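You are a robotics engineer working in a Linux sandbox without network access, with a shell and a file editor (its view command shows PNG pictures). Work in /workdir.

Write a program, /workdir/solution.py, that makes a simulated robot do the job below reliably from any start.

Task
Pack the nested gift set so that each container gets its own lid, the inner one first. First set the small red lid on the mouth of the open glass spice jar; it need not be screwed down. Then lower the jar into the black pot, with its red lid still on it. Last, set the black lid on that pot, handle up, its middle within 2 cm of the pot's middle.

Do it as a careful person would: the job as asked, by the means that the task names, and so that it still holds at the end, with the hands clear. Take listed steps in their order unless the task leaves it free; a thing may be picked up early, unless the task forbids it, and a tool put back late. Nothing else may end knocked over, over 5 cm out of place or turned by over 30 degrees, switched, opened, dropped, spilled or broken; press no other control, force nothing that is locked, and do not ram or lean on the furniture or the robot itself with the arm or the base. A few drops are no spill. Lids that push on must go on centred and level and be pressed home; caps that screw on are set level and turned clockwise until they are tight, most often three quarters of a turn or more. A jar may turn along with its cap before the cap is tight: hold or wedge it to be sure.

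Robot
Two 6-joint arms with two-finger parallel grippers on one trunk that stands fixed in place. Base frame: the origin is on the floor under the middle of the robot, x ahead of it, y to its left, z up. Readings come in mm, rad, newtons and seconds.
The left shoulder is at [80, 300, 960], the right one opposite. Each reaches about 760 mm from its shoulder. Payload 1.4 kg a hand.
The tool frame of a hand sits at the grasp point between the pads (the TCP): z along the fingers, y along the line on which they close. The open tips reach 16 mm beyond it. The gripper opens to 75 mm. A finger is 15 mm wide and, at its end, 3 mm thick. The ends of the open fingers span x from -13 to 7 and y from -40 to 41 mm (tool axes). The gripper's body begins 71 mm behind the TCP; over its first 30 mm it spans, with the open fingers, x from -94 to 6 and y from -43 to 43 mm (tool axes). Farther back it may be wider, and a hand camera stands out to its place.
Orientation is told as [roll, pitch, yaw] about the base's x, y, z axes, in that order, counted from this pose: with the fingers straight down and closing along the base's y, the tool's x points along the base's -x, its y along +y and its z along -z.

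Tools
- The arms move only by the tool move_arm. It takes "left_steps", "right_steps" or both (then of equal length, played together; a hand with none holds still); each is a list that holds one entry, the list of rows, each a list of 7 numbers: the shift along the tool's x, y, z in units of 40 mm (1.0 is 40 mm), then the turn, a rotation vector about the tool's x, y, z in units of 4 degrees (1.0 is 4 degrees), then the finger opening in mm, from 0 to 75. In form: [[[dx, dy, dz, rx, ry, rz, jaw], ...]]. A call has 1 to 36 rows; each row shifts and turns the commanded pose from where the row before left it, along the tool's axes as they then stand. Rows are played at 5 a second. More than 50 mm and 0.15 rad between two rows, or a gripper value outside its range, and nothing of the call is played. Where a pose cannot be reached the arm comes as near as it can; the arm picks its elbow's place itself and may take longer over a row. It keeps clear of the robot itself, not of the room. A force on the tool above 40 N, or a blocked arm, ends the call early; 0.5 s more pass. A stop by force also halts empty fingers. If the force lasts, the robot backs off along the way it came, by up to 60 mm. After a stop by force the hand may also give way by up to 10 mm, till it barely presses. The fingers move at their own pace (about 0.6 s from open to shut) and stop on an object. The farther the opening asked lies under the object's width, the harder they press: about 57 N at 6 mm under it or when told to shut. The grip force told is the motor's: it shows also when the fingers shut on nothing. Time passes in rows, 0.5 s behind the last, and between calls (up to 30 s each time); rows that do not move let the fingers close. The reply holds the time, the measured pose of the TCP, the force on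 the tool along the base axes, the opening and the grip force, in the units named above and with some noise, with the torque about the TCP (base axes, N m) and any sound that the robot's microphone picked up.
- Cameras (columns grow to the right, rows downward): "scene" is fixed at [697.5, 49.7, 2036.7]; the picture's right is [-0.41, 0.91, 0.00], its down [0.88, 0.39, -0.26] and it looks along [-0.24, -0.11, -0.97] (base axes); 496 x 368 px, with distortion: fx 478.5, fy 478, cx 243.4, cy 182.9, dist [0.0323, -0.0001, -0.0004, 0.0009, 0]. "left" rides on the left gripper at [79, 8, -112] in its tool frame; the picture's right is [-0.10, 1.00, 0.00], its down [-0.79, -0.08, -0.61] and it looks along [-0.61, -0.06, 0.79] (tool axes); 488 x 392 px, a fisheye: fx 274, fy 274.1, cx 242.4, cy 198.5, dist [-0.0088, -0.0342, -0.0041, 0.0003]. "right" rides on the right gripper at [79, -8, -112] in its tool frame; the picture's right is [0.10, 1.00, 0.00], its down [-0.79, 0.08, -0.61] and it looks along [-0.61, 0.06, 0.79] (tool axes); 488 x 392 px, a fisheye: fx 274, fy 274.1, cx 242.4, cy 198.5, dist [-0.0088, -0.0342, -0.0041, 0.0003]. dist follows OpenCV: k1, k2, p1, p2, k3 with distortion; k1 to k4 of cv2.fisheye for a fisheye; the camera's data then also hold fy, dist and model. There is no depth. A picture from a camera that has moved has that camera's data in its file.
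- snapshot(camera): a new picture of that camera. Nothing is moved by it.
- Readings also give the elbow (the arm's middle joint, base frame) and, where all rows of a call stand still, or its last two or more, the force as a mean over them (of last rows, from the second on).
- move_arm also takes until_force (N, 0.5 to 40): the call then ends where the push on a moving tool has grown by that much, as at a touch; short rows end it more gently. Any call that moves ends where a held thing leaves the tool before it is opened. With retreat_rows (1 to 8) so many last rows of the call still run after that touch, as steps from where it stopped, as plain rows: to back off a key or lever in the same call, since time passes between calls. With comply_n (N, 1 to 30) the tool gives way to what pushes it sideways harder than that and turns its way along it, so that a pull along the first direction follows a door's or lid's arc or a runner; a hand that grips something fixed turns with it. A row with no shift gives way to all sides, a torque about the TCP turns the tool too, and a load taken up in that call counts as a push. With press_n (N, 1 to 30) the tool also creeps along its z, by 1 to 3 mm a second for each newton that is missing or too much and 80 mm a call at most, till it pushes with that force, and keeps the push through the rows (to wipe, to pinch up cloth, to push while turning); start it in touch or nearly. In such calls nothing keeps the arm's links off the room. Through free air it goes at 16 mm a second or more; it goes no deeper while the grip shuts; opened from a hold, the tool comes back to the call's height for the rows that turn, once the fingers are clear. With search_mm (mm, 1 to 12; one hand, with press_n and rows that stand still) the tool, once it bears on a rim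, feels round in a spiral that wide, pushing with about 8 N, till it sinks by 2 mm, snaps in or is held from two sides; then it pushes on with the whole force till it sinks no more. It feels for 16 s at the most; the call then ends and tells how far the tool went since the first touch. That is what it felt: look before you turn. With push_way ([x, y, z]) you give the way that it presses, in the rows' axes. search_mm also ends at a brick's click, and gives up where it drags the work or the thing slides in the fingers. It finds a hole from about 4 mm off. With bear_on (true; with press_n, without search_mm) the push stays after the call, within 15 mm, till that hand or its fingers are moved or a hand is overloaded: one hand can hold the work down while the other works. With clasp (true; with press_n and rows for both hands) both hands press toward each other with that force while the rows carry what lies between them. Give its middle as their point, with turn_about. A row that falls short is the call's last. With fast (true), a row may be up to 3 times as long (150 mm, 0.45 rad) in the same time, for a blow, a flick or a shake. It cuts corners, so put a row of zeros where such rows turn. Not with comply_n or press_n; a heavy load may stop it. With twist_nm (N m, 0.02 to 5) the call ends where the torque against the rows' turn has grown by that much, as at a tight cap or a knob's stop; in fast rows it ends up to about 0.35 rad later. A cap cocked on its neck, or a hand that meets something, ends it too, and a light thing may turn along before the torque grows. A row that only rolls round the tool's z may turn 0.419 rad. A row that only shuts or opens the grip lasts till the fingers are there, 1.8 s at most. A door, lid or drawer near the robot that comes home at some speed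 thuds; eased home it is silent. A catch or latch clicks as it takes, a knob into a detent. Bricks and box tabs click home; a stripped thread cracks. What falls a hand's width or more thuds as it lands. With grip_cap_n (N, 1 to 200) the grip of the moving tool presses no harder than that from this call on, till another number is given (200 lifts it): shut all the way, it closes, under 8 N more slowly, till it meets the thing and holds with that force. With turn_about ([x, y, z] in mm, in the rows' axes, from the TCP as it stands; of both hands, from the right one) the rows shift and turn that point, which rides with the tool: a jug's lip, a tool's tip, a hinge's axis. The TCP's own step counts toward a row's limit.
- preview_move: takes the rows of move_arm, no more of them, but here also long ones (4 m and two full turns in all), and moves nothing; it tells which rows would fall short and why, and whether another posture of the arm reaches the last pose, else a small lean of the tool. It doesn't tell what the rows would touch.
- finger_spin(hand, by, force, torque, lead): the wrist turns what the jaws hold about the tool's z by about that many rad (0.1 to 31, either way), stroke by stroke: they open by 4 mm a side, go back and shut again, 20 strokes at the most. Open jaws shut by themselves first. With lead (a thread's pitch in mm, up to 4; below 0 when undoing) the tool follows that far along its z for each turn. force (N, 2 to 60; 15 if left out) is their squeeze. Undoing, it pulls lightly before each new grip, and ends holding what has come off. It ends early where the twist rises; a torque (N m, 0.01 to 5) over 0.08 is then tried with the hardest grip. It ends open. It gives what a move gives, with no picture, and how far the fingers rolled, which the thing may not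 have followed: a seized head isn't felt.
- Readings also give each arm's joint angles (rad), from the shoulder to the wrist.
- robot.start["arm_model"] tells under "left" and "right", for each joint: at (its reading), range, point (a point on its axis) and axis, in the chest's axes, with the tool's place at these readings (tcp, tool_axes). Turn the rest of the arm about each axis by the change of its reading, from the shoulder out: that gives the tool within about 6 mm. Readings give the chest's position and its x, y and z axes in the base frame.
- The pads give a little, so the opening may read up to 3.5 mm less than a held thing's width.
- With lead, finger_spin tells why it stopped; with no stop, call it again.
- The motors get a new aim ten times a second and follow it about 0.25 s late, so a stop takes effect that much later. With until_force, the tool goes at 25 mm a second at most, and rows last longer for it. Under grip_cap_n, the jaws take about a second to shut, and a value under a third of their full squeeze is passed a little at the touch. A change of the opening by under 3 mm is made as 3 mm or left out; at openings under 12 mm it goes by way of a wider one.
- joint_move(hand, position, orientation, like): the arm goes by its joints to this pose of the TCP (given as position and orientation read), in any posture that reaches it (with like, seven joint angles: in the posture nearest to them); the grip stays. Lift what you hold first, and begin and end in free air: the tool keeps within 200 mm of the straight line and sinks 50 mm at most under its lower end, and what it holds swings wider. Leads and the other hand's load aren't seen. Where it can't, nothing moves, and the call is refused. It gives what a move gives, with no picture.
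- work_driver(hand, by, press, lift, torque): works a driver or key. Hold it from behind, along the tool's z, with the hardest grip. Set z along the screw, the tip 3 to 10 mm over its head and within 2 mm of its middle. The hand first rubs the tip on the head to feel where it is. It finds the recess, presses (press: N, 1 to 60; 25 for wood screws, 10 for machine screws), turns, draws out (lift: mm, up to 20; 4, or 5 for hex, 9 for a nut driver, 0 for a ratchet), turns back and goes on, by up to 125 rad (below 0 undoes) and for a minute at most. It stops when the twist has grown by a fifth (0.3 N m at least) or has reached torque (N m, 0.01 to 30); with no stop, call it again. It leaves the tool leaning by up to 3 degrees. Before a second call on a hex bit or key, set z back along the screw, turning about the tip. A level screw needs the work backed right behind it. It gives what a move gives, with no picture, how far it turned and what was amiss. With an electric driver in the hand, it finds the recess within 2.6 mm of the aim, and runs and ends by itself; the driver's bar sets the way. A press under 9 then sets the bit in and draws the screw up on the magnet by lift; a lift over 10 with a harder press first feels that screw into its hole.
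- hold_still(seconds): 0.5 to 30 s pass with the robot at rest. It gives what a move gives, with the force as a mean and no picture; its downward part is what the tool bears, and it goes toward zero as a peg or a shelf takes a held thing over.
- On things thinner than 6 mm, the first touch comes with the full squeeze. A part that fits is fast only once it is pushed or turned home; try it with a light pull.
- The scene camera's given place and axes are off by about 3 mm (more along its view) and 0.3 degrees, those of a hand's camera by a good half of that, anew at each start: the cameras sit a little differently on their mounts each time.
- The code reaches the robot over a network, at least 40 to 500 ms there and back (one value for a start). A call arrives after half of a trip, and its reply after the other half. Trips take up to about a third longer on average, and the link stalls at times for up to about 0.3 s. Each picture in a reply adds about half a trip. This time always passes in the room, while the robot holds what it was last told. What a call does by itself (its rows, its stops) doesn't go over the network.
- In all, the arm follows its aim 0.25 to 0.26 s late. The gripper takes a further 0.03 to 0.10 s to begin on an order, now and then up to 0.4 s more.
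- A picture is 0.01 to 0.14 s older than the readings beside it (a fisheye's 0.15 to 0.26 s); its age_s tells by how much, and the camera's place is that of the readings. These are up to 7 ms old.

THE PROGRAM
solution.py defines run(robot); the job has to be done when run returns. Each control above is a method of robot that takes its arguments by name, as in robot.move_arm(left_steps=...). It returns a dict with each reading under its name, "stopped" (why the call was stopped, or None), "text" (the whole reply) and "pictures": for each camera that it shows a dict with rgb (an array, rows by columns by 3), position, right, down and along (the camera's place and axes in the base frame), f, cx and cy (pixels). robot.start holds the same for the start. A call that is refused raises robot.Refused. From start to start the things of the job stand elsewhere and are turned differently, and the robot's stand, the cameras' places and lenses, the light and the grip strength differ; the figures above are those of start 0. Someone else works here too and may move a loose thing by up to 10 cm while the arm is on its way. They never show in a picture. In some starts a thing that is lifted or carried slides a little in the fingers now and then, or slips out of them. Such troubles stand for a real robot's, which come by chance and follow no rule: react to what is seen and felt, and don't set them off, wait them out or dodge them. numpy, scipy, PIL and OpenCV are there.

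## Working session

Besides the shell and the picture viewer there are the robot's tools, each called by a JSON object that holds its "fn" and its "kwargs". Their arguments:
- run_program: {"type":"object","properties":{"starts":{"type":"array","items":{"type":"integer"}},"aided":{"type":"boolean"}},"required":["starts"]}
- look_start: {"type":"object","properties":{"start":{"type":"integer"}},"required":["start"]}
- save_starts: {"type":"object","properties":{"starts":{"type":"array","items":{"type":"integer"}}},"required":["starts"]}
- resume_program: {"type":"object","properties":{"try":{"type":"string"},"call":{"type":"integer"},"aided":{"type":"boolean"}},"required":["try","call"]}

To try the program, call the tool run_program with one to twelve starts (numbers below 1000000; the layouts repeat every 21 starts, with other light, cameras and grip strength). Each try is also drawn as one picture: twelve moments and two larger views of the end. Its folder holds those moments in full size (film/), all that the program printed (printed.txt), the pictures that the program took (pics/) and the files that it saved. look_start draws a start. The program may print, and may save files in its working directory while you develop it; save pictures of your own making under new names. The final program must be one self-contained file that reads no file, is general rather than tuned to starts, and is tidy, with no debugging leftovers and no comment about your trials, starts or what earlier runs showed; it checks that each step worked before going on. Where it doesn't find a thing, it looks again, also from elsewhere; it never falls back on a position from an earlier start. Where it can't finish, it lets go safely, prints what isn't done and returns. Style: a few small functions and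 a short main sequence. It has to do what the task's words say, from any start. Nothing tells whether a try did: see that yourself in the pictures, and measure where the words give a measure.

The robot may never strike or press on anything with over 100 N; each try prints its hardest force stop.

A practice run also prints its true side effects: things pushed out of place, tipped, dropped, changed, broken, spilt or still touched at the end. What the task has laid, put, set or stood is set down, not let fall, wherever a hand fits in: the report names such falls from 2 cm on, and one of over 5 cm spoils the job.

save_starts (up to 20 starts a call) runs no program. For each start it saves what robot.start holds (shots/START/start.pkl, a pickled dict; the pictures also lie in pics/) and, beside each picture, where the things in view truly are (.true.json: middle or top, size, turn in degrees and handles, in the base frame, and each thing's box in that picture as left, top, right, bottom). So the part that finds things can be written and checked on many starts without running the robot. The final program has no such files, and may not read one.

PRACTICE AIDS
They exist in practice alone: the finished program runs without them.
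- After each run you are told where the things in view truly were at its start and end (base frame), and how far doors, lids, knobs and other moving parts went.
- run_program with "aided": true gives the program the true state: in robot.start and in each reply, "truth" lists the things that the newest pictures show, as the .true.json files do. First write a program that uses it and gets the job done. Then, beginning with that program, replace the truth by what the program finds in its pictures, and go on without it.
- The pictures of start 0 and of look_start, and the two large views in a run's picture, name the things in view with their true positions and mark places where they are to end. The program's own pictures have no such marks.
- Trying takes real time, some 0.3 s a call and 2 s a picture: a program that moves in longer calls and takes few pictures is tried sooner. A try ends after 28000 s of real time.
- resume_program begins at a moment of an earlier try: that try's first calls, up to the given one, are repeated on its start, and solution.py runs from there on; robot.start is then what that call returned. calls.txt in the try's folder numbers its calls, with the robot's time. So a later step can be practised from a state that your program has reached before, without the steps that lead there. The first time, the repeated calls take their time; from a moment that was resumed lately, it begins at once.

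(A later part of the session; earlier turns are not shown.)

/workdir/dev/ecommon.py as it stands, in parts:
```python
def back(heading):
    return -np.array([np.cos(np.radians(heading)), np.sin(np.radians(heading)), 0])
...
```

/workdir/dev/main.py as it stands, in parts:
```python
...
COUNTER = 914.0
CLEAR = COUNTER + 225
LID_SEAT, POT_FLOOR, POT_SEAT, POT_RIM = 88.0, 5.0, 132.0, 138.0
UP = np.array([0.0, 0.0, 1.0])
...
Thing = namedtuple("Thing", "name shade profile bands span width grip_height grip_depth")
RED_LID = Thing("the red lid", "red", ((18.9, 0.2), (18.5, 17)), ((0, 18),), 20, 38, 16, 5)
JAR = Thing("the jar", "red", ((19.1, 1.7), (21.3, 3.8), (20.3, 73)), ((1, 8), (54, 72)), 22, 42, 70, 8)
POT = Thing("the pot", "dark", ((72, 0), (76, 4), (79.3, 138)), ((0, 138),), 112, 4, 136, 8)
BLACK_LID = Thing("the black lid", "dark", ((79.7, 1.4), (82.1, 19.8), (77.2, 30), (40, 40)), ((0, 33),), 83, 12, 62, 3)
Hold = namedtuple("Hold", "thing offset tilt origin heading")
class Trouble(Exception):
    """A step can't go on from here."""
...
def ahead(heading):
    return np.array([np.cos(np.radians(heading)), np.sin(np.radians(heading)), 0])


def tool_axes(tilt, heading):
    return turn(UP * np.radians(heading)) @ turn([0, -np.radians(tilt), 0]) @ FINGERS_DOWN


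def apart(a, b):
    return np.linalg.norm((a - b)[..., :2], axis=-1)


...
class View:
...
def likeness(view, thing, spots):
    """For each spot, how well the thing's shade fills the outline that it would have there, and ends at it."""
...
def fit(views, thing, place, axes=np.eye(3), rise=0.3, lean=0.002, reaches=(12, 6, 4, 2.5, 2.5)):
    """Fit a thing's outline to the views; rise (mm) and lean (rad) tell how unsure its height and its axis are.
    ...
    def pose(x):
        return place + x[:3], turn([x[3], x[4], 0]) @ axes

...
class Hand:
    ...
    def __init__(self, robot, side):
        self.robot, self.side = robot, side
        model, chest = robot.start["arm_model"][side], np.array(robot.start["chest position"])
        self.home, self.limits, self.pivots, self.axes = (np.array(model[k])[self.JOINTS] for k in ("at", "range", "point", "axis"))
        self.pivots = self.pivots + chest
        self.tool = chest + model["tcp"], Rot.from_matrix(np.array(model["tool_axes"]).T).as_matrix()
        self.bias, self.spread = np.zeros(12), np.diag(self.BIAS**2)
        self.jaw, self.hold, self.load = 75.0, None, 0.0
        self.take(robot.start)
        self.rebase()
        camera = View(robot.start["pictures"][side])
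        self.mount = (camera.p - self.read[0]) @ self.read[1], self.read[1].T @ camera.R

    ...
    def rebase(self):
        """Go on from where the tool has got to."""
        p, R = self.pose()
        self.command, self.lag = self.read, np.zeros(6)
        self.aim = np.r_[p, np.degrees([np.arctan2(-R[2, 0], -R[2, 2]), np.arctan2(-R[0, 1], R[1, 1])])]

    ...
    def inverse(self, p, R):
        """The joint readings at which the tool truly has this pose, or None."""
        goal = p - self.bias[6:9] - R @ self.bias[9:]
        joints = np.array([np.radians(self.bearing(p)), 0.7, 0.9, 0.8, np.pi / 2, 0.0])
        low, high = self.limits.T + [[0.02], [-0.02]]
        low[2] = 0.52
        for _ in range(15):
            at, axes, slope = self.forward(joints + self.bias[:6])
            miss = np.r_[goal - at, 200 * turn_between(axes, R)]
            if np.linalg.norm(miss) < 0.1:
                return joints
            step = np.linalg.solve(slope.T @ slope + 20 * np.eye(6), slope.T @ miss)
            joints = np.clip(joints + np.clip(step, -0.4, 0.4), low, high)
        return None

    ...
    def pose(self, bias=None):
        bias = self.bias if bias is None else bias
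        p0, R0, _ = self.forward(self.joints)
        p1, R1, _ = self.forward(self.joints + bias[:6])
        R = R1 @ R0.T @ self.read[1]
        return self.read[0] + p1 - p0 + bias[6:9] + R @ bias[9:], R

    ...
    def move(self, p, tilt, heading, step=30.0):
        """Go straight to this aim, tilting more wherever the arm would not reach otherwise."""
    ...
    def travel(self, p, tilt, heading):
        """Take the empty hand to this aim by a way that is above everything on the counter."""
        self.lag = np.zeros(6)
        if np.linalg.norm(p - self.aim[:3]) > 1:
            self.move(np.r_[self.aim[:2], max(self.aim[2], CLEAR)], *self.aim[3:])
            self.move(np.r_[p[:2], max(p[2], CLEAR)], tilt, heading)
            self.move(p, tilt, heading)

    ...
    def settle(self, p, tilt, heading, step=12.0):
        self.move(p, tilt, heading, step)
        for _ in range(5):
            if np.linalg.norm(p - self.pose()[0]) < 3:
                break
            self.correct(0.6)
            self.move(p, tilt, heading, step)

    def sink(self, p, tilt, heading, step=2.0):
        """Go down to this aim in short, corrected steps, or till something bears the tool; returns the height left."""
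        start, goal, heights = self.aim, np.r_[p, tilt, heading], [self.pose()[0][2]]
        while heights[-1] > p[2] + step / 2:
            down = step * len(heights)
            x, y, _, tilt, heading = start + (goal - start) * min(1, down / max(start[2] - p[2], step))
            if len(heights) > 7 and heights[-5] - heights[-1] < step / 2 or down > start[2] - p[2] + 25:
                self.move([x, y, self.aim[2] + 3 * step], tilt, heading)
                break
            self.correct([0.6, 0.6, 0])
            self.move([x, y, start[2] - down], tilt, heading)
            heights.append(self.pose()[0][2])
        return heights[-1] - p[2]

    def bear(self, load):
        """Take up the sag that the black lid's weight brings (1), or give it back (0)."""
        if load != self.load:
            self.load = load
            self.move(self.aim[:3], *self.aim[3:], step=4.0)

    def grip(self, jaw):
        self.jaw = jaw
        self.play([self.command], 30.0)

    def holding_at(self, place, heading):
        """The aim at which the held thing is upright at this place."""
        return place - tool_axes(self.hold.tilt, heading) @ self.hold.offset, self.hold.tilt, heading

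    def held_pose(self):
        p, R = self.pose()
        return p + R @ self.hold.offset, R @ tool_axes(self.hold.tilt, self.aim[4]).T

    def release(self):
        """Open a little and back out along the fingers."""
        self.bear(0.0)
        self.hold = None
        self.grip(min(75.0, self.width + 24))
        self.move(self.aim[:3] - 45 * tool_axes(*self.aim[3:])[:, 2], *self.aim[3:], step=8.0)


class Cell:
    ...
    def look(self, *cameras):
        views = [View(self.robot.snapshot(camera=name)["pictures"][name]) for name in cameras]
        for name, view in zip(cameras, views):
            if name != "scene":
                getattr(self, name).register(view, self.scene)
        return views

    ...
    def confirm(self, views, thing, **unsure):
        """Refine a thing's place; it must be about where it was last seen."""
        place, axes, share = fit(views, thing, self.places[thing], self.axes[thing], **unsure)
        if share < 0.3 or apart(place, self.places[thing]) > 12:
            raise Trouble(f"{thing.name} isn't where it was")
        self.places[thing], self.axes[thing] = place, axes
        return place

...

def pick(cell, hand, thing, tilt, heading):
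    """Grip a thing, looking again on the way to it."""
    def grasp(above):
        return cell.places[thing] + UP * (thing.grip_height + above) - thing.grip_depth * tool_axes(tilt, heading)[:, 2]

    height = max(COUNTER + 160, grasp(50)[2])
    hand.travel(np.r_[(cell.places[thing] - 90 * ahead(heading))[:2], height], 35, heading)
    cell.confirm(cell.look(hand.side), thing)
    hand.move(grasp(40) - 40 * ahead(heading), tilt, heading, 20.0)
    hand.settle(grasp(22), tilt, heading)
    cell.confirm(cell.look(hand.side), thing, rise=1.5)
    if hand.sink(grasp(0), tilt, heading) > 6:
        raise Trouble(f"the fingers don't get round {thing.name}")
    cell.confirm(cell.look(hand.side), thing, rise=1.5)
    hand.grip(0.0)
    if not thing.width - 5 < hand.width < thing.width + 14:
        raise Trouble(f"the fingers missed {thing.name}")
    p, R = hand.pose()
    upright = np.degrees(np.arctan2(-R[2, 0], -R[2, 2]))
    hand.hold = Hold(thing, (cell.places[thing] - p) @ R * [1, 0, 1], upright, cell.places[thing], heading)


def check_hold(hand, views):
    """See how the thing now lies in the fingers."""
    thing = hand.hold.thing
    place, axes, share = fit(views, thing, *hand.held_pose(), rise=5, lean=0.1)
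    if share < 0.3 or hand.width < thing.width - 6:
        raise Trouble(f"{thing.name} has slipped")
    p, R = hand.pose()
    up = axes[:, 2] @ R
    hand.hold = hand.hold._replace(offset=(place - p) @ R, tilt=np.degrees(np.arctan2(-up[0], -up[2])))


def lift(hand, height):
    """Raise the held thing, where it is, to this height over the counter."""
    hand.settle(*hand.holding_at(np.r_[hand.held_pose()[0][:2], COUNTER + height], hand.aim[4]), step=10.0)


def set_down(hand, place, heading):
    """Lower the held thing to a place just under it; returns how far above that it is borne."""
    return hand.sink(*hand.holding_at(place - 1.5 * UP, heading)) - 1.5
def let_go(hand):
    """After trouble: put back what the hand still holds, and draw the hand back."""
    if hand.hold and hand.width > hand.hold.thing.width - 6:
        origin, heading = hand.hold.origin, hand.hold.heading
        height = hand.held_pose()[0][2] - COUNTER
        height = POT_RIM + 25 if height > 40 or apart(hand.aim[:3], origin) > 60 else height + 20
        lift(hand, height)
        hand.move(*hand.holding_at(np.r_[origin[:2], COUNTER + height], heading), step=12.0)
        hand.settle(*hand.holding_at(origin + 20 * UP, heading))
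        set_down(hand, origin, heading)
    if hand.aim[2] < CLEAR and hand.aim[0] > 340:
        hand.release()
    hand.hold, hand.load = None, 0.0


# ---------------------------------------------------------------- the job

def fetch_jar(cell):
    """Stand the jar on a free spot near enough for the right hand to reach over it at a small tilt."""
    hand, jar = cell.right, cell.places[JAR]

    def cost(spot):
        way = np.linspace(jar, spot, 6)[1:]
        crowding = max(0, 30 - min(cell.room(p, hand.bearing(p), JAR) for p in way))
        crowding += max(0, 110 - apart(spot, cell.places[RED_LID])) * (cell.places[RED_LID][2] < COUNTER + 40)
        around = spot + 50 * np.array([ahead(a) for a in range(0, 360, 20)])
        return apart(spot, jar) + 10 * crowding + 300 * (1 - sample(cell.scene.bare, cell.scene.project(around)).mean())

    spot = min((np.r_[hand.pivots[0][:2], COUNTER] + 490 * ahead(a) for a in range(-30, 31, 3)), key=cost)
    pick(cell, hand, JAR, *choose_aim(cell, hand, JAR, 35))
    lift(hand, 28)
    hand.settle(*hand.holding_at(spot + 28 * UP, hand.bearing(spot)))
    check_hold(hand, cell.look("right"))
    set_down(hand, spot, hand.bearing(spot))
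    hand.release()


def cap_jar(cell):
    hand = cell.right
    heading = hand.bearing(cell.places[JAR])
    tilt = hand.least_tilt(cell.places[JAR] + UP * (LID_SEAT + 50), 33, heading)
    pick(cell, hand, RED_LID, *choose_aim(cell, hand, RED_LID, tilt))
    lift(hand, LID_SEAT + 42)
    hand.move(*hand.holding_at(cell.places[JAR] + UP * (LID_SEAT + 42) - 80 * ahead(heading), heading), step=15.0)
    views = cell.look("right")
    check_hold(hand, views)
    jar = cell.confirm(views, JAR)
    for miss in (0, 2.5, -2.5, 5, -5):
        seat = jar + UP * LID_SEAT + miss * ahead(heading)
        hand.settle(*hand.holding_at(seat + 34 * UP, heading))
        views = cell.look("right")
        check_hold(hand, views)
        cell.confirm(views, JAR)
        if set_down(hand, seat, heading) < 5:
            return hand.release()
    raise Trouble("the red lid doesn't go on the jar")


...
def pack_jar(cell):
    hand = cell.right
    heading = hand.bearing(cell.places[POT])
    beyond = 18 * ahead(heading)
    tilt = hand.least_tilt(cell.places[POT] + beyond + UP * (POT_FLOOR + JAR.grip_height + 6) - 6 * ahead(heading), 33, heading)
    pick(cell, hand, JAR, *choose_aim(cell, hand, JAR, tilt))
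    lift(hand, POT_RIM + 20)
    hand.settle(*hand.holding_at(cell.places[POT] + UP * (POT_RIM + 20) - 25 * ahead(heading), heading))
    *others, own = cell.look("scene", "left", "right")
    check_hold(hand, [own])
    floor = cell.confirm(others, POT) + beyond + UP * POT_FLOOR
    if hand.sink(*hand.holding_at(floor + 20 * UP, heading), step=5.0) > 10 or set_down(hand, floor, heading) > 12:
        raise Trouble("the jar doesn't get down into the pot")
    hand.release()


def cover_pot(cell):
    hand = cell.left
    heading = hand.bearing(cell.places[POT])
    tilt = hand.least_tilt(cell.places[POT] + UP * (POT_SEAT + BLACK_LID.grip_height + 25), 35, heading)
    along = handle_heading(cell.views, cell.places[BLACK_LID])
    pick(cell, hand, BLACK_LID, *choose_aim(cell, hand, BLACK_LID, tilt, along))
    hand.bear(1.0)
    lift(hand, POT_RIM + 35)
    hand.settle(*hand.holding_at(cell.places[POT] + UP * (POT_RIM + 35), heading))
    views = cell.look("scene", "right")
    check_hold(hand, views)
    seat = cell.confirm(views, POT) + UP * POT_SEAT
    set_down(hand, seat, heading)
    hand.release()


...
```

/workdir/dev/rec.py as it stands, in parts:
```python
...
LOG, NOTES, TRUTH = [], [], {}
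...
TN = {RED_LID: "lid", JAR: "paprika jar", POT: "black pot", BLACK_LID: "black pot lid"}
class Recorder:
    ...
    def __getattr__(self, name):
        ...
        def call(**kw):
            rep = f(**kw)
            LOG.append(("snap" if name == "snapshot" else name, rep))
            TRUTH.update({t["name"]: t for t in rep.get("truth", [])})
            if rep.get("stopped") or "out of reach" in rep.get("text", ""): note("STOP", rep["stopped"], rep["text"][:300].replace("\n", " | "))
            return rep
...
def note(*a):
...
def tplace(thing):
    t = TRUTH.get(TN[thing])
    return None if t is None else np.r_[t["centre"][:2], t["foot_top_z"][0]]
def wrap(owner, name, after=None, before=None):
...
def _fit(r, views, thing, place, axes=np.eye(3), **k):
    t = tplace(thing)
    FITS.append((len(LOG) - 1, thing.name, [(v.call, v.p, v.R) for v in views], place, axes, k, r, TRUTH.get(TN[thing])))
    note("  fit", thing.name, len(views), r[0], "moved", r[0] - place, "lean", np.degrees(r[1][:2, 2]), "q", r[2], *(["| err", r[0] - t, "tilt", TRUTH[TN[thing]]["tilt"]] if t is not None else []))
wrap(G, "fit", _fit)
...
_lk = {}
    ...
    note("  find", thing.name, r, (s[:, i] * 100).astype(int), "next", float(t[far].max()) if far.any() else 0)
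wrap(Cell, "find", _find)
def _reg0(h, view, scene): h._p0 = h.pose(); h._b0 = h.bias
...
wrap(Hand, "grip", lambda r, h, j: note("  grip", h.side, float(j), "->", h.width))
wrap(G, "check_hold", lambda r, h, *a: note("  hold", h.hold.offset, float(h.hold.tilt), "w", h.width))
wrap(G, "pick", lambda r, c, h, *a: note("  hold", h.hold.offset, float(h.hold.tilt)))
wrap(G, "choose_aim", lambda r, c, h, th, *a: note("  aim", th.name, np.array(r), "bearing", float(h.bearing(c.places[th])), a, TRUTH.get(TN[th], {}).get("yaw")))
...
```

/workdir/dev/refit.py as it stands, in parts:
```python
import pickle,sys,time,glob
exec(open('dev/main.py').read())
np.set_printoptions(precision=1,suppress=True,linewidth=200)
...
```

View /tmp/a.png

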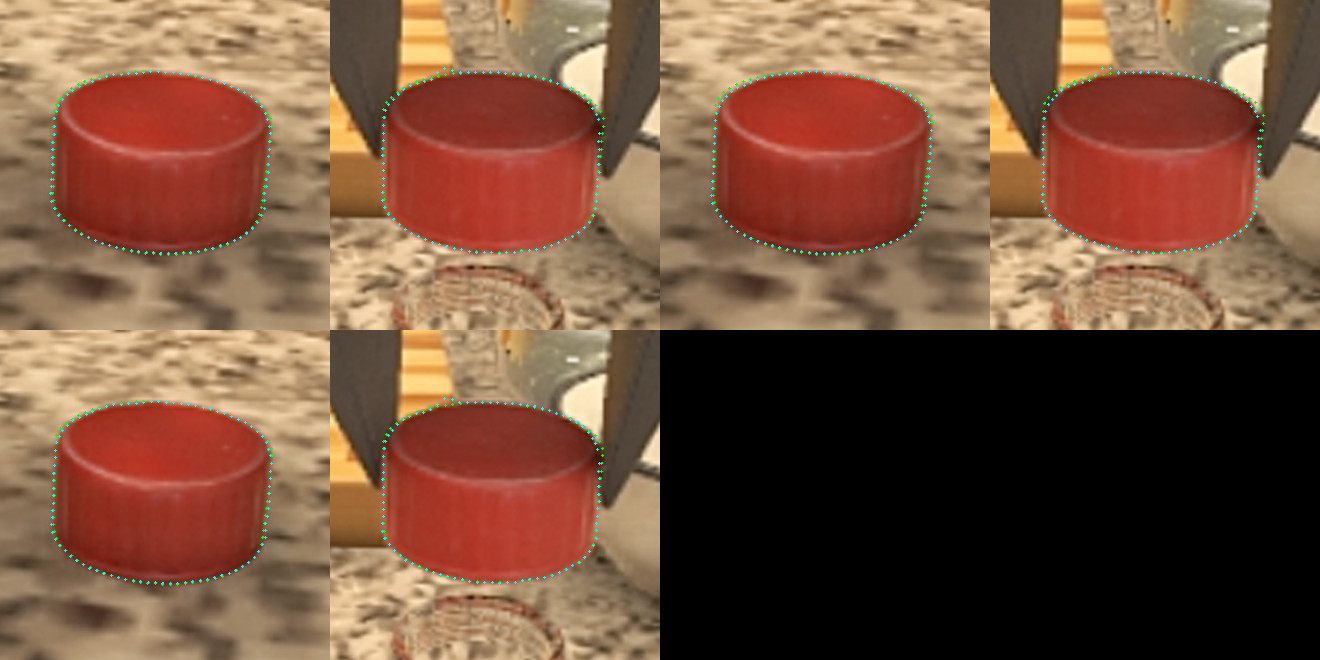

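```bash
cd /workdir; python - <<'E'
s=open('dev/main.py').read()
def rep(a,b,n=1):
    global s
    assert s.count(a)>=1,a
    s=s.replace(a,b)
rep("((18.9, 0.2), (18.5, 17))","((19.5, 0), (19.5, 17), (18.5, 18))")
rep("((19.1, 1.7), (21.3, 3.8), (20.3, 73))","((19.1, 1.7), (21.0, 3.8), (20.6, 73))")
rep("88.0, 5.0, 132.0","88.0, 6.0, 132.0")
rep("        low[2] = 0.52\n","        low[2] += 0.18\n")
rep("        self.pivots = self.pivots + chest\n","        self.pivots, self.limits[2, 0] = self.pivots + chest, 0.42\n")
rep("""            if len(heights) > 7 and heights[-5] - heights[-1] < step / 2 or down > start[2] - p[2] + 25:
                self.move([x, y, self.aim[2] + 3 * step], tilt, heading)
                break
""","""            if down > 16 and heights[-4] - heights[-1] < step / 2 or down > start[2] - p[2] + 25:
                break
""")
a=s.index("def pick("); b=s.index("# ---------------------------------------------------------------- the job")
s=s[:a]+'''def pick(cell, hand, thing, tilt, heading):
    """Grip a thing, looking again on the way to it, and lift it just off what it stands on."""
    def grasp(above):
        return cell.places[thing] + UP * (thing.grip_height + above) - thing.grip_depth * tool_axes(tilt, heading)[:, 2]

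    height = max(COUNTER + 160, grasp(50)[2])
    hand.travel(np.r_[(cell.places[thing] - 90 * ahead(heading))[:2], height], 35, heading)
    cell.confirm(cell.look(hand.side), thing)
    hand.move(grasp(40) - 40 * ahead(heading), tilt, heading, 20.0)
    hand.settle(grasp(25), tilt, heading)
    cell.confirm(cell.look(hand.side), thing)
    if hand.sink(grasp(0), tilt, heading) > 6:
        raise Trouble(f"the fingers don't get round {thing.name}")
    hand.grip(0.0)
    if not thing.width - 4 < hand.width < thing.width + 14:
        raise Trouble(f"the fingers missed {thing.name}")
    place = cell.confirm(cell.look(hand.side), thing, rise=1.0)
    p, R = hand.pose()
    hand.hold = Hold(thing, (place - p) @ R, tilt_against(cell.axes[thing], R), place, heading)
    hand.bear(float(thing is BLACK_LID))
    lift(hand, place[2] - COUNTER + 28)
    check_hold(hand, cell.look(hand.side))


def check_hold(hand, views):
    """See that the thing is still in the fingers, and how it lies in them now."""
    thing, (place, axes) = hand.hold.thing, hand.held_pose()
    spots = place - np.outer(np.arange(0, 24, 2), UP)
    place = spots[sum(likeness(view, thing, spots) for view in views).argmax()]
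    place, axes, share = fit(views, thing, place, axes, rise=5, lean=0.05)
    if share < 0.3 or hand.width < thing.width - 2.5:
        raise Trouble(f"{thing.name} has slipped")
    p, R = hand.pose()
    hand.hold = hand.hold._replace(offset=(place - p) @ R, tilt=tilt_against(axes, R))


def lift(hand, height):
    """Raise the held thing, where it is, to this height over the counter."""
    hand.settle(*hand.holding_at(np.r_[hand.held_pose()[0][:2], COUNTER + height], hand.aim[4]), step=10.0)


def set_down(hand, place, heading, step=2.0):
    """Lower the held thing to a place just under it; returns how far above that it is borne."""
    return hand.sink(*hand.holding_at(place - 2 * UP, heading), step) - 2


def let_go(hand):
    """After trouble: put back what the hand still holds, and draw the hand back."""
    if hand.hold and hand.width > 5:
        origin, heading = hand.hold.origin, hand.hold.heading
        place = hand.held_pose()[0]
        if apart(place, origin) > 20:
            height = POT_RIM + 30 if place[2] > COUNTER + 50 or apart(place, hand.hold.origin) > 300 else 50
            lift(hand, height)
            hand.move(*hand.holding_at(np.r_[origin[:2], COUNTER + height], heading), step=12.0)
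        set_down(hand, origin, heading, 3.0)
    if hand.aim[2] < CLEAR and hand.aim[0] > 340:
        hand.release()
    hand.hold, hand.load = None, 0.0


'''+s[b:]
rep('''def apart(a, b):''','''def tilt_against(axes, tool):
    """The tilt of a tool with these axes, counted from the axis of a thing with those."""
    up = axes[:, 2] @ tool
    return np.degrees(np.arctan2(-up[0], -up[2]))


def apart(a, b):''')
rep("np.r_[p, np.degrees([np.arctan2(-R[2, 0], -R[2, 2]), np.arctan2(-R[0, 1], R[1, 1])])]","np.r_[p, tilt_against(np.eye(3), R), np.degrees(np.arctan2(-R[0, 1], R[1, 1]))]")
rep("    lift(hand, 28)\n    hand.settle(*hand.holding_at(spot","    hand.settle(*hand.holding_at(spot")
rep("""    check_hold(hand, cell.look("right"))
    set_down(hand, spot""","""    set_down(hand, spot""")
rep("LID_SEAT + 42","LID_SEAT + 45")
rep("seat + 34 * UP","seat + 45 * UP")
rep("(0, 2.5, -2.5, 5, -5)","(0, 1.5, -1.5, 3, -3)")
rep("UP * (LID_SEAT + 50), 33","UP * (LID_SEAT + 45), 33")
rep("POT_RIM + 20","POT_RIM + 25")
rep("""    hand.bear(1.0)
    lift(hand, POT_RIM + 35)""","""    lift(hand, POT_RIM + 35)""")
rep("""    seat = cell.confirm(views, POT) + UP * POT_SEAT
""","""    seat = cell.places[POT] + UP * POT_SEAT
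    cell.confirm(views, POT)
""")
open('dev/main.py','w').write(s)
s=open('dev/rec.py').read()
rep("np.r_[t[\"centre\"][:2], t[\"foot_top_z\"][0]]","np.array(t[\"centre\"])")
rep('''["| err", r[0] - t,''','''["| err", r[0] + r[1][:, 2] * {RED_LID: 9, JAR: 50, POT: 69, BLACK_LID: 35}[thing] - t,''')
rep('''wrap(G, "check_hold", lambda r, h, *a: note("  hold", h.hold.offset, float(h.hold.tilt), "w", h.width))
wrap(G, "pick", lambda r, c, h, *a: note("  hold", h.hold.offset, float(h.hold.tilt)))''','''wrap(G, "check_hold", lambda r, h, *a: note("  hold", h._h0.offset, "->", h.hold.offset, float(h._h0.tilt), "->", float(h.hold.tilt), "w", h.width), lambda h, *a: setattr(h, "_h0", h.hold))''')
rep("wrap(Cell, \"find\", _find)","wrap(Cell, \"find\", _find, lambda *a, **k: _lk.clear())")
rep("    t = tplace(thing)\n","    t = tplace(thing) if TRUTH.get(TN[thing], {}).get('_call', -9) >= len(LOG) - 3 else None\n")
rep("""            TRUTH.update({t["name"]: t for t in rep.get("truth", [])})""","""            TRUTH.update({t["name"]: dict(t, _call=len(LOG) - 1) for t in rep.get("truth", [])})
            for s in ("left", "right"):
                if name == "move_arm" and s + "_steps" in kw and kw[s + "_steps"][0][-1][6] == 0 and rep[s + "_gripper_force"] < 20: note("RELAXED", s, rep[s + "_gripper_width"], rep[s + "_gripper_force"])""")
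open('dev/rec.py','w').write(s)
E
cat > dev/nt.sh <<'E'
#!/bin/sh
# compact notes: drop surveys' routine lines
cut -c1-200 runs/$1/notes.txt | awk '/== next_step/{s=1;n++} /== [fcdpl]/{s=0} {if(!s || n==1 && !/look/ || /TROUBLE|STOP|False|Trace|Error/) print}' | grep -v "look [a-z]*  \[" | sed -E 's/ +/ /g; s/\[ /[/g; s/ \]/]/g; s/ lag \[[^]]*\]//; s/ lean \[-?0\. -?0\.\]//'
E
chmod +x dev/nt.sh; cat dev/main.py dev/rec.py > solution.py
```

```text
(no output)
```

{"fn": "run_program", "kwargs": {"starts": [19,11,13], "aided": true}}

```text
start 19: the program ran to its end; ended at 519 s after 432 calls; force stops 0; side effects: black pot was pushed out of place; spice paprika was dropped, not set down; spice paprika/cap does not stay where it was left; picture: runs/013_start19/film.png
truly, at the start (base frame, mm): lid middle [510.0, -270.0, 923.0], turned -90.0 degrees; paprika jar middle [565.0, -339.0, 964.0], turned -118.0 degrees; black pot middle [616.0, 33.0, 983.0], turned 172.0 degrees; black pot lid middle [539.0, 325.0, 949.0], turned -19.0 degrees
truly, at the end (base frame, mm): lid middle [673.0, -255.0, 936.0], turned -51.0 degrees; paprika jar middle [636.0, -285.0, 936.0], turned 129.0 degrees; black pot middle [575.0, 2.0, 983.0], turned 173.0 degrees; black pot lid middle [539.0, 325.0, 949.0], turned -19.0 degrees
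Trying again: the jar doesn't get down into the pot.
Trying again: the jar doesn't get down into the pot.
Trying again: the jar doesn't get down into the pot.
Trying again: the jar isn't to be seen.
Trying again: the jar isn't to be seen.
Trying again: the jar isn't to be seen.
Trying again: the jar isn't to be seen.
Not done

start 11: the program ran to its end; ended at 393 s after 359 calls; force stops 0; side effects: none; picture: runs/013_start11/film.png
truly, at the start (base frame, mm): lid middle [560.0, -320.0, 923.0], turned -90.0 degrees; paprika jar middle [692.0, -388.0, 964.0], turned -105.0 degrees; black pot middle [472.0, -41.0, 983.0], turned 98.0 degrees; black pot lid middle [690.0, 274.0, 949.0], turned -66.0 degrees
truly, at the end (base frame, mm): lid middle [484.0, -34.0, 1017.0], turned -55.0 degrees; paprika jar middle [484.0, -34.0, 970.0], turned -65.0 degrees; black pot middle [472.0, -41.0, 983.0], turned 98.0 degrees; black pot lid middle [690.0, 274.0, 949.0], turned -66.0 degrees
Trying again: the black lid isn't where it was.
Trying again: the black lid isn't where it was.
Trying again: the black lid isn't where it was.
Trying again: the black lid isn't where it was.
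Trying again: the black lid isn't where it was.
Trying again: the black lid isn't where it was.
Not done

start 13: the program ran to its end; ended at 301 s after 267 calls; force stops 0; side effects: none; picture: runs/013_start13/film.png
truly, at the start (base frame, mm): lid middle [510.0, -270.0, 923.0], turned -90.0 degrees; paprika jar middle [693.0, -126.0, 964.0], turned -176.0 degrees; black pot middle [448.0, -115.0, 983.0], turned -64.0 degrees; black pot lid middle [507.0, 226.0, 949.0], turned 161.0 degrees
truly, at the end (base frame, mm): black pot middle [448.0, -115.0, 983.0], turned -64.0 degrees; black pot lid middle [447.0, -115.0, 1081.0], turned 133.0 degrees
```

```bash
cd /workdir; dev/nt.sh 013_start19
```

```text
[0] == next_step
[9] fit the pot 3 [618.9 31.4 913.9] moved [-1.1 1.4 -0.1] q 0.71 | err [3. -1.6 -0.1] tilt 0
[9] find the pot True [82 90 79] next 1.34
[9] fit the black lid 3 [540.9 323. 913.9] moved [0.9 3. -0.1] q 0.93 | err [2. -2. -0.1] tilt 0
[9] find the black lid True [95 99 97] next 0.80
[9] fit the red lid 3 [508.3 -271.9 914.3] moved [-1.7 -1.9 0.3] lean [4.6 -6.3] q 0.85 | err [-1. -2.9 0.2] tilt 0
[9] find the red lid True [96 85 99] next 1.09
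[9] fit the jar 2 [564.1 -340.9 914.] moved [4.1 -0.9 -0.] q 0.62 | err [-0.9 -1.9 -0.] tilt 0
[9] find the jar True [28 37] next 0.25
[9] == cap_jar
[9] aim the red lid [33. 3.6] bearing 3.62 (33,) -90.00
[13] fit the red lid 1 [509. -270.9 914.3] moved [0.7 1. -0.] lean [4.6 -6.3] q 0.92 | err [-0.2 -1.9 0.2] tilt 0
[16] settle right [506.3 -271. 959.5] [33. 3.6] miss [-0.5 -0.9 0.9] [0. -0.2 0.1] tilt 33.00 
[17] fit the red lid 1 [508.8 -270.8 914.3] moved [-0.2 0.1 -0.] lean [4.6 -6.3] q 0.66 | err [-0.5 -1.8 0.2] tilt 0
[32] sink right [506.1 -271. 934.5] [33. 3.6] miss [0.8 -0. 0.6] [0.2 0.1 0.1] tilt 33.00 0.60
[33] grip right 0.00 -> 37.80
[34] fit the red lid 1 [509.9 -269.7 914.5] moved [1.1 1. 0.2] lean [4.6 -6.3] q 0.56 | err [0.6 -1.7 0.4] tilt 0
[36] settle right [505.1 -269.8 962.5] [37.1 3.6] miss [0.1 -0.2 -1.4] [-0.1 0.9 0.2] tilt 37.15 
[37] fit the red lid 1 [512.1 -271.1 938.6] moved [2.2 -0.6 0.6] lean [-2.3 0.2] q 0.98 | err [2.7 -1.1 -2.4] tilt 3
[37] hold [8.3 -0.3 18.8] -> [7.4 -1. 21.3] 37.15 -> 33.95 w 37.80
[40] settle right [506.3 -270.4 1068.8] [34. 3.6] miss [-1. -0.3 2.6] [-0.1 -0.2 -0.1] tilt 33.95 
[42] fit the red lid 1 [485.8 -333. 1044.2] moved [-0.4 -0. 6.4] lean [1.7 0.7] q 0.91 | err [2.1 -1.9 0.2] tilt 0
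[42] hold [7.4 -1. 21.3] -> [7.6 -1.1 20.7] 33.95 -> 34.31 w 37.80
[42] fit the jar 1 [565. -341.1 914.] moved [1. -0.2 -0.] q 0.72 | err [0. -2.1 -0.] tilt 0
[43] settle right [559.7 -339.5 1068.4] [34.3 -4.6] miss [-1.2 0.6 1.5] [-0. 0.1 0.1] tilt 34.31 
[44] fit the red lid 1 [564.5 -340.6 1048.4] moved [0.5 0.1 1.7] lean [-0.6 0.1] q 0.99 | err [2.4 -1.6 -0.6] tilt 1
[44] hold [7.6 -1.1 20.7] -> [7.4 -1. 21.2] 34.31 -> 33.48 w 37.80
[44] fit the jar 1 [564.7 -341. 914.] moved [-0.3 0.1 -0.] q 0.44 | err [-0.3 -2. -0.] tilt 0
[69] sink right [559.5 -339.6 1021.7] [33.5 -4.6] miss [-0.4 0.5 1.5] [-0.1 -0.3 -0.] tilt 33.48 1.53
[70] grip right 61.80 -> 62.00
[77] == draw_pot
[83] look right MISS [0. 0. 0.] [0. 0. 0.]
[83] fit the pot 3 [618.4 31.7 913.9] moved [-0.7 0.2 0.] q 0.55 | err [2.4 -1.4 -0.1] tilt 0
[86] settle right [652.5 -40. 1078.3] [64.6 30.7] miss [-0.5 0.2 -2.3] [-0.1 0. 0.1] tilt 64.65 
[90] sink right [652.5 -40. 1053.3] [64.6 30.7] miss [-0.2 0.1 0.] [-0. 0.9 -0.1] tilt 64.65 0.02
[91] grip right 0.00 -> 6.60
[97] settle right [616.3 -61.4 1070.3] [64.6 30.7] miss [-5.9 -2.3 -12.3] [-2.1 4.3 0.2] tilt 64.65 
[98] grip right 30.60 -> 30.40
[105] == pack_jar
[105] aim the jar [45.5 -4.7] bearing -4.67 (45.46875,) -118.00
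[109] fit the jar 1 [564.3 -341.6 913.9] moved [0.6 -0.3 -0.] q 0.78 | err [0.3 -1.6 -0.1] tilt 0
[112] settle right [558.6 -341.1 1014.5] [45.5 -4.7] miss [-0.8 1. -0.3] [0.1 0.3 0.3] tilt 45.47 
[113] fit the jar 1 [565.1 -342. 913.9] moved [0.8 -0.4 0.] q 0.80 | err [1.1 -2. -0.1] tilt 0
[126] sink right [559.4 -341.5 989.5] [45.5 -4.7] miss [0.4 0.5 0.9] [0.1 -0.2 0.] tilt 45.47 0.87
[127] grip right 0.00 -> 42.10
[128] fit the jar 1 [565.5 -342.3 914.2] moved [0.4 -0.4 0.3] q 0.64 | err [1.5 -1.3 0.2] tilt 1
[131] settle right [560.5 -341.4 1017.5] [45.9 -4.7] miss [-0.3 -0.1 2.1] [0.1 0.6 -0.] tilt 45.89 
[132] fit the jar 1 [559.5 -342.7 947.6] moved [-4.6 -0.2 5.7] lean [0.9 -0.2] q 0.83 | err [-3.7 -1.9 3.5] tilt 1
[132] hold [50.5 -0.5 56.] -> [51.1 -1.1 50.1] 45.89 -> 46.19 w 42.10
[133] settle right [558.9 -341.6 1148.6] [46.2 -4.7] miss [-1.2 0.4 2.2] [-0. 0.2 -0.] tilt 48.24 
[135] settle right [554.6 -11. 1148.4] [46.2 30.2] miss [-1.5 -2.3 0.] [-0.6 0.7 -0.6] tilt 59.88 
[138] look right MISS [0. 0. 0.] [0. 0. 0.]
[138] fit the jar 1 [569.1 -5.2 1078.2] moved [0.8 0.9 5.4] lean [-11. -6.7] q 0.78 | err [-5.5 -2. 2.] tilt 13
[138] hold [51.1 -1.1 50.1] -> [51. -0.7 51.4] 46.19 -> 46.06 w 42.10
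[138] fit the pot 2 [576.6 0.5 913.7] moved [-0.9 -0.6 -0.1] q 0.71 | err [1.6 -1.5 -0.3] tilt 0
[164] sink right [590.4 9.3 1012.1] [46.1 30.2] miss [-1.9 -0.8 10.5] [0.6 -1. 0.1] tilt 48.81 10.46
[164] TROUBLE the jar doesn't get down into the pot
[164] == let_go
[166] settle right [592.8 11. 1154.4] [46.1 30.2] miss [0.8 -1.1 0.1] [0. 0. -0.2] tilt 68.71 
[227] sink right [564. -341.5 984.6] [46.1 -4.7] miss [1.9 -0.5 4.9] [-0.2 -1.5 0.1] tilt 46.06 4.86
[228] grip right 65.70 -> 65.90
[229] == let_go
[235] == pack_jar
[235] aim the jar [45.9 -4.8] bearing -4.83 (45.9140625,) -118.00
[239] fit the jar 1 [571.9 -343.6 913.9] moved [1.1 -0.2 -0.] q 0.78 | err [-0.1 -2.6 -0.1] tilt 0
[242] settle right [566.2 -343.1 1014.5] [45.9 -4.8] miss [-0.1 1.6 0.7] [0.2 0. 0.5] tilt 45.91 
[243] fit the jar 1 [572.7 -343.8 914.] moved [0.7 -0.3 0.] q 0.80 | err [0.7 -2.8 -0.] tilt 0
[257] sink right [566.9 -343.3 989.5] [45.9 -4.8] miss [-0. -0.5 0.9] [0. 0.1 -0.1] tilt 45.91 0.94
[258] grip right 0.00 -> 41.70
[259] fit the jar 1 [573.8 -344.9 914.1] moved [1.1 -1. 0.2] q 0.61 | err [1.8 -0.9 0.1] tilt 2
[263] settle right [567.3 -344.4 1018.4] [45.9 -4.8] miss [-0.7 -0.3 -1.1] [0.2 1. -0.] tilt 45.94 
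[264] fit the jar 1 [566. -342.9 945.] moved [-5.5 0.9 6.5] lean [1.1 -1.8] q 0.83 | err [-4. -1.5 3.9] tilt 2
[264] hold [50.3 0.1 57.7] -> [51. 0.6 50.6] 45.94 -> 46.12 w 41.70
[265] settle right [564.9 -343.4 1148.8] [46.1 -4.8] miss [-1.2 -0.1 -1.5] [0.2 0.6 0.2] tilt 48.87 
[267] settle right [554.9 -12.5 1148.7] [46.1 30.2] miss [0.9 -1.1 2.2] [-0.2 0.5 -0.2] tilt 59.83 
[270] look right MISS [0. 0. 0.] [0. 0. 0.]
[270] fit the jar 1 [571.7 -3.3 1080.5] moved [1. 1. 7.2] lean [-10.2 -8.2] q 0.78 | err [-5.3 -0.4 2.1] tilt 13
[270] hold [51. 0.6 50.6] -> [51. 0.9 52.2] 46.12 -> 46.25 w 41.70
[270] fit the pot 2 [576.5 0.6 913.8] moved [-0.7 -0.6 -0.1] q 0.69 | err [1.5 -1.5 -0.2] tilt 0
[277] sink right [590.4 7.6 1012.7] [46.2 30.2] miss [-27.3 -14.7 103.9] [0.5 -0.8 0.] tilt 55.75 103.90
[277] TROUBLE the jar doesn't get down into the pot
[277] == let_go
[283] settle right [574.5 -0.5 1154.9] [46.2 30.2] miss [-1.8 -0.1 8.8] [0.4 -0.9 0.2] tilt 64.71 
[342] sink right [571.3 -345.6 985.] [46.2 -4.8] miss [1.9 -0.3 5.] [-0.1 -1.3 0.1] tilt 46.25 5.03
[343] grip right 65.70 -> 65.90
[344] == let_go
[350] == pack_jar
[350] aim the jar [45.5 -5.1] bearing -5.08 (45.46875,) -117.00
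[354] fit the jar 1 [579.7 -346.6 913.9] moved [1.2 -0.4 -0.] q 0.75 | err [-0.3 -1.6 -0.1] tilt 0
[357] settle right [574. -346.1 1014.5] [45.5 -5.1] miss [-1. 0.6 -0.3] [0.2 0.1 0.3] tilt 45.47 
[358] fit the jar 1 [580.5 -347.1 913.9] moved [0.7 -0.5 0.] q 0.78 | err [0.5 -2.1 -0.1] tilt 0
[369] sink right [574.8 -346.6 989.6] [45.5 -5.1] miss [-1.2 0.6 -0.4] [0.2 0.4 -0.1] tilt 45.47 -0.38
[370] grip right 0.00 -> 41.70
[371] fit the jar 1 [581.1 -347.8 914.1] moved [0.6 -0.7 0.2] q 0.69 | err [1.1 -1.9 0.1] tilt 1
[374] settle right [574.3 -346.8 1017.2] [45.3 -5.1] miss [-0.4 -0.9 2.] [0.2 0.6 -0.3] tilt 45.33 
[375] fit the jar 1 [575.6 -347.1 947.] moved [-4.1 0.4 7.3] lean [0.9 -1.] q 0.83 | err [-2.6 -1.9 3.] tilt 1
[375] hold [48.6 -0.4 57.6] -> [49.2 -0.4 52.4] 45.33 -> 45.74 w 41.70
[377] settle right [572.4 -346.4 1148.8] [45.7 -5.1] miss [-1.7 0.4 2.4] [0. 0.6 -0.1] tilt 50.58 
[379] settle right [552.5 -13. 1148.6] [45.7 30.2] miss [-0.1 -1.4 0.4] [-0.2 0.4 -0.4] tilt 59.57 
[382] look right MISS [0. 0. 0.] [0. 0. 0.]
[382] fit the jar 1 [570.4 -4.1 1079.3] moved [0.7 0.8 5.4] lean [-11.2 -7.6] q 0.78 | err [-5.4 1.2 1.9] tilt 14
[382] hold [49.2 -0.4 52.4] -> [49.1 -0.1 53.5] 45.74 -> 45.47 w 41.70
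[382] fit the pot 2 [576.6 0.4 913.7] moved [-0.4 -0.4 -0.1] q 0.71 | err [1.7 -1.6 -0.3] tilt 0
[398] sink right [588.9 7.7 1012.3] [45.5 30.2] miss [-14.6 -8.2 63.1] [0.7 -0.9 0.1] tilt 51.83 63.09
[398] TROUBLE the jar doesn't get down into the pot
[398] == let_go
[402] settle right [582.4 4.4 1154.6] [45.5 30.2] miss [-0.1 0.4 -1.7] [-0.2 0.2 0.1] tilt 66.35 
[415] sink right [577.4 -347.4 984.7] [45.5 -5.1] miss [-2.1 0.1 137.1] [-0. -0.6 -0.] tilt 46.17 137.12
[416] grip right 65.70 -> 65.90
[417] == let_go
[423] find the jar False [4 26] next 0.20
[423] TROUBLE the jar isn't to be seen
[423] == let_go
[423] == let_go
[426] find the jar False [3 28] next 0.20
[426] TROUBLE the jar isn't to be seen
[426] == let_go
[426] == let_go
[429] find the jar False [3 30] next 0.21
[429] TROUBLE the jar isn't to be seen
[429] == let_go
[429] == let_go
[432] find the jar False [4 29] next 0.20
[432] TROUBLE the jar isn't to be seen
[432] == let_go
[432] == let_go
[432] cpu 35.69
```

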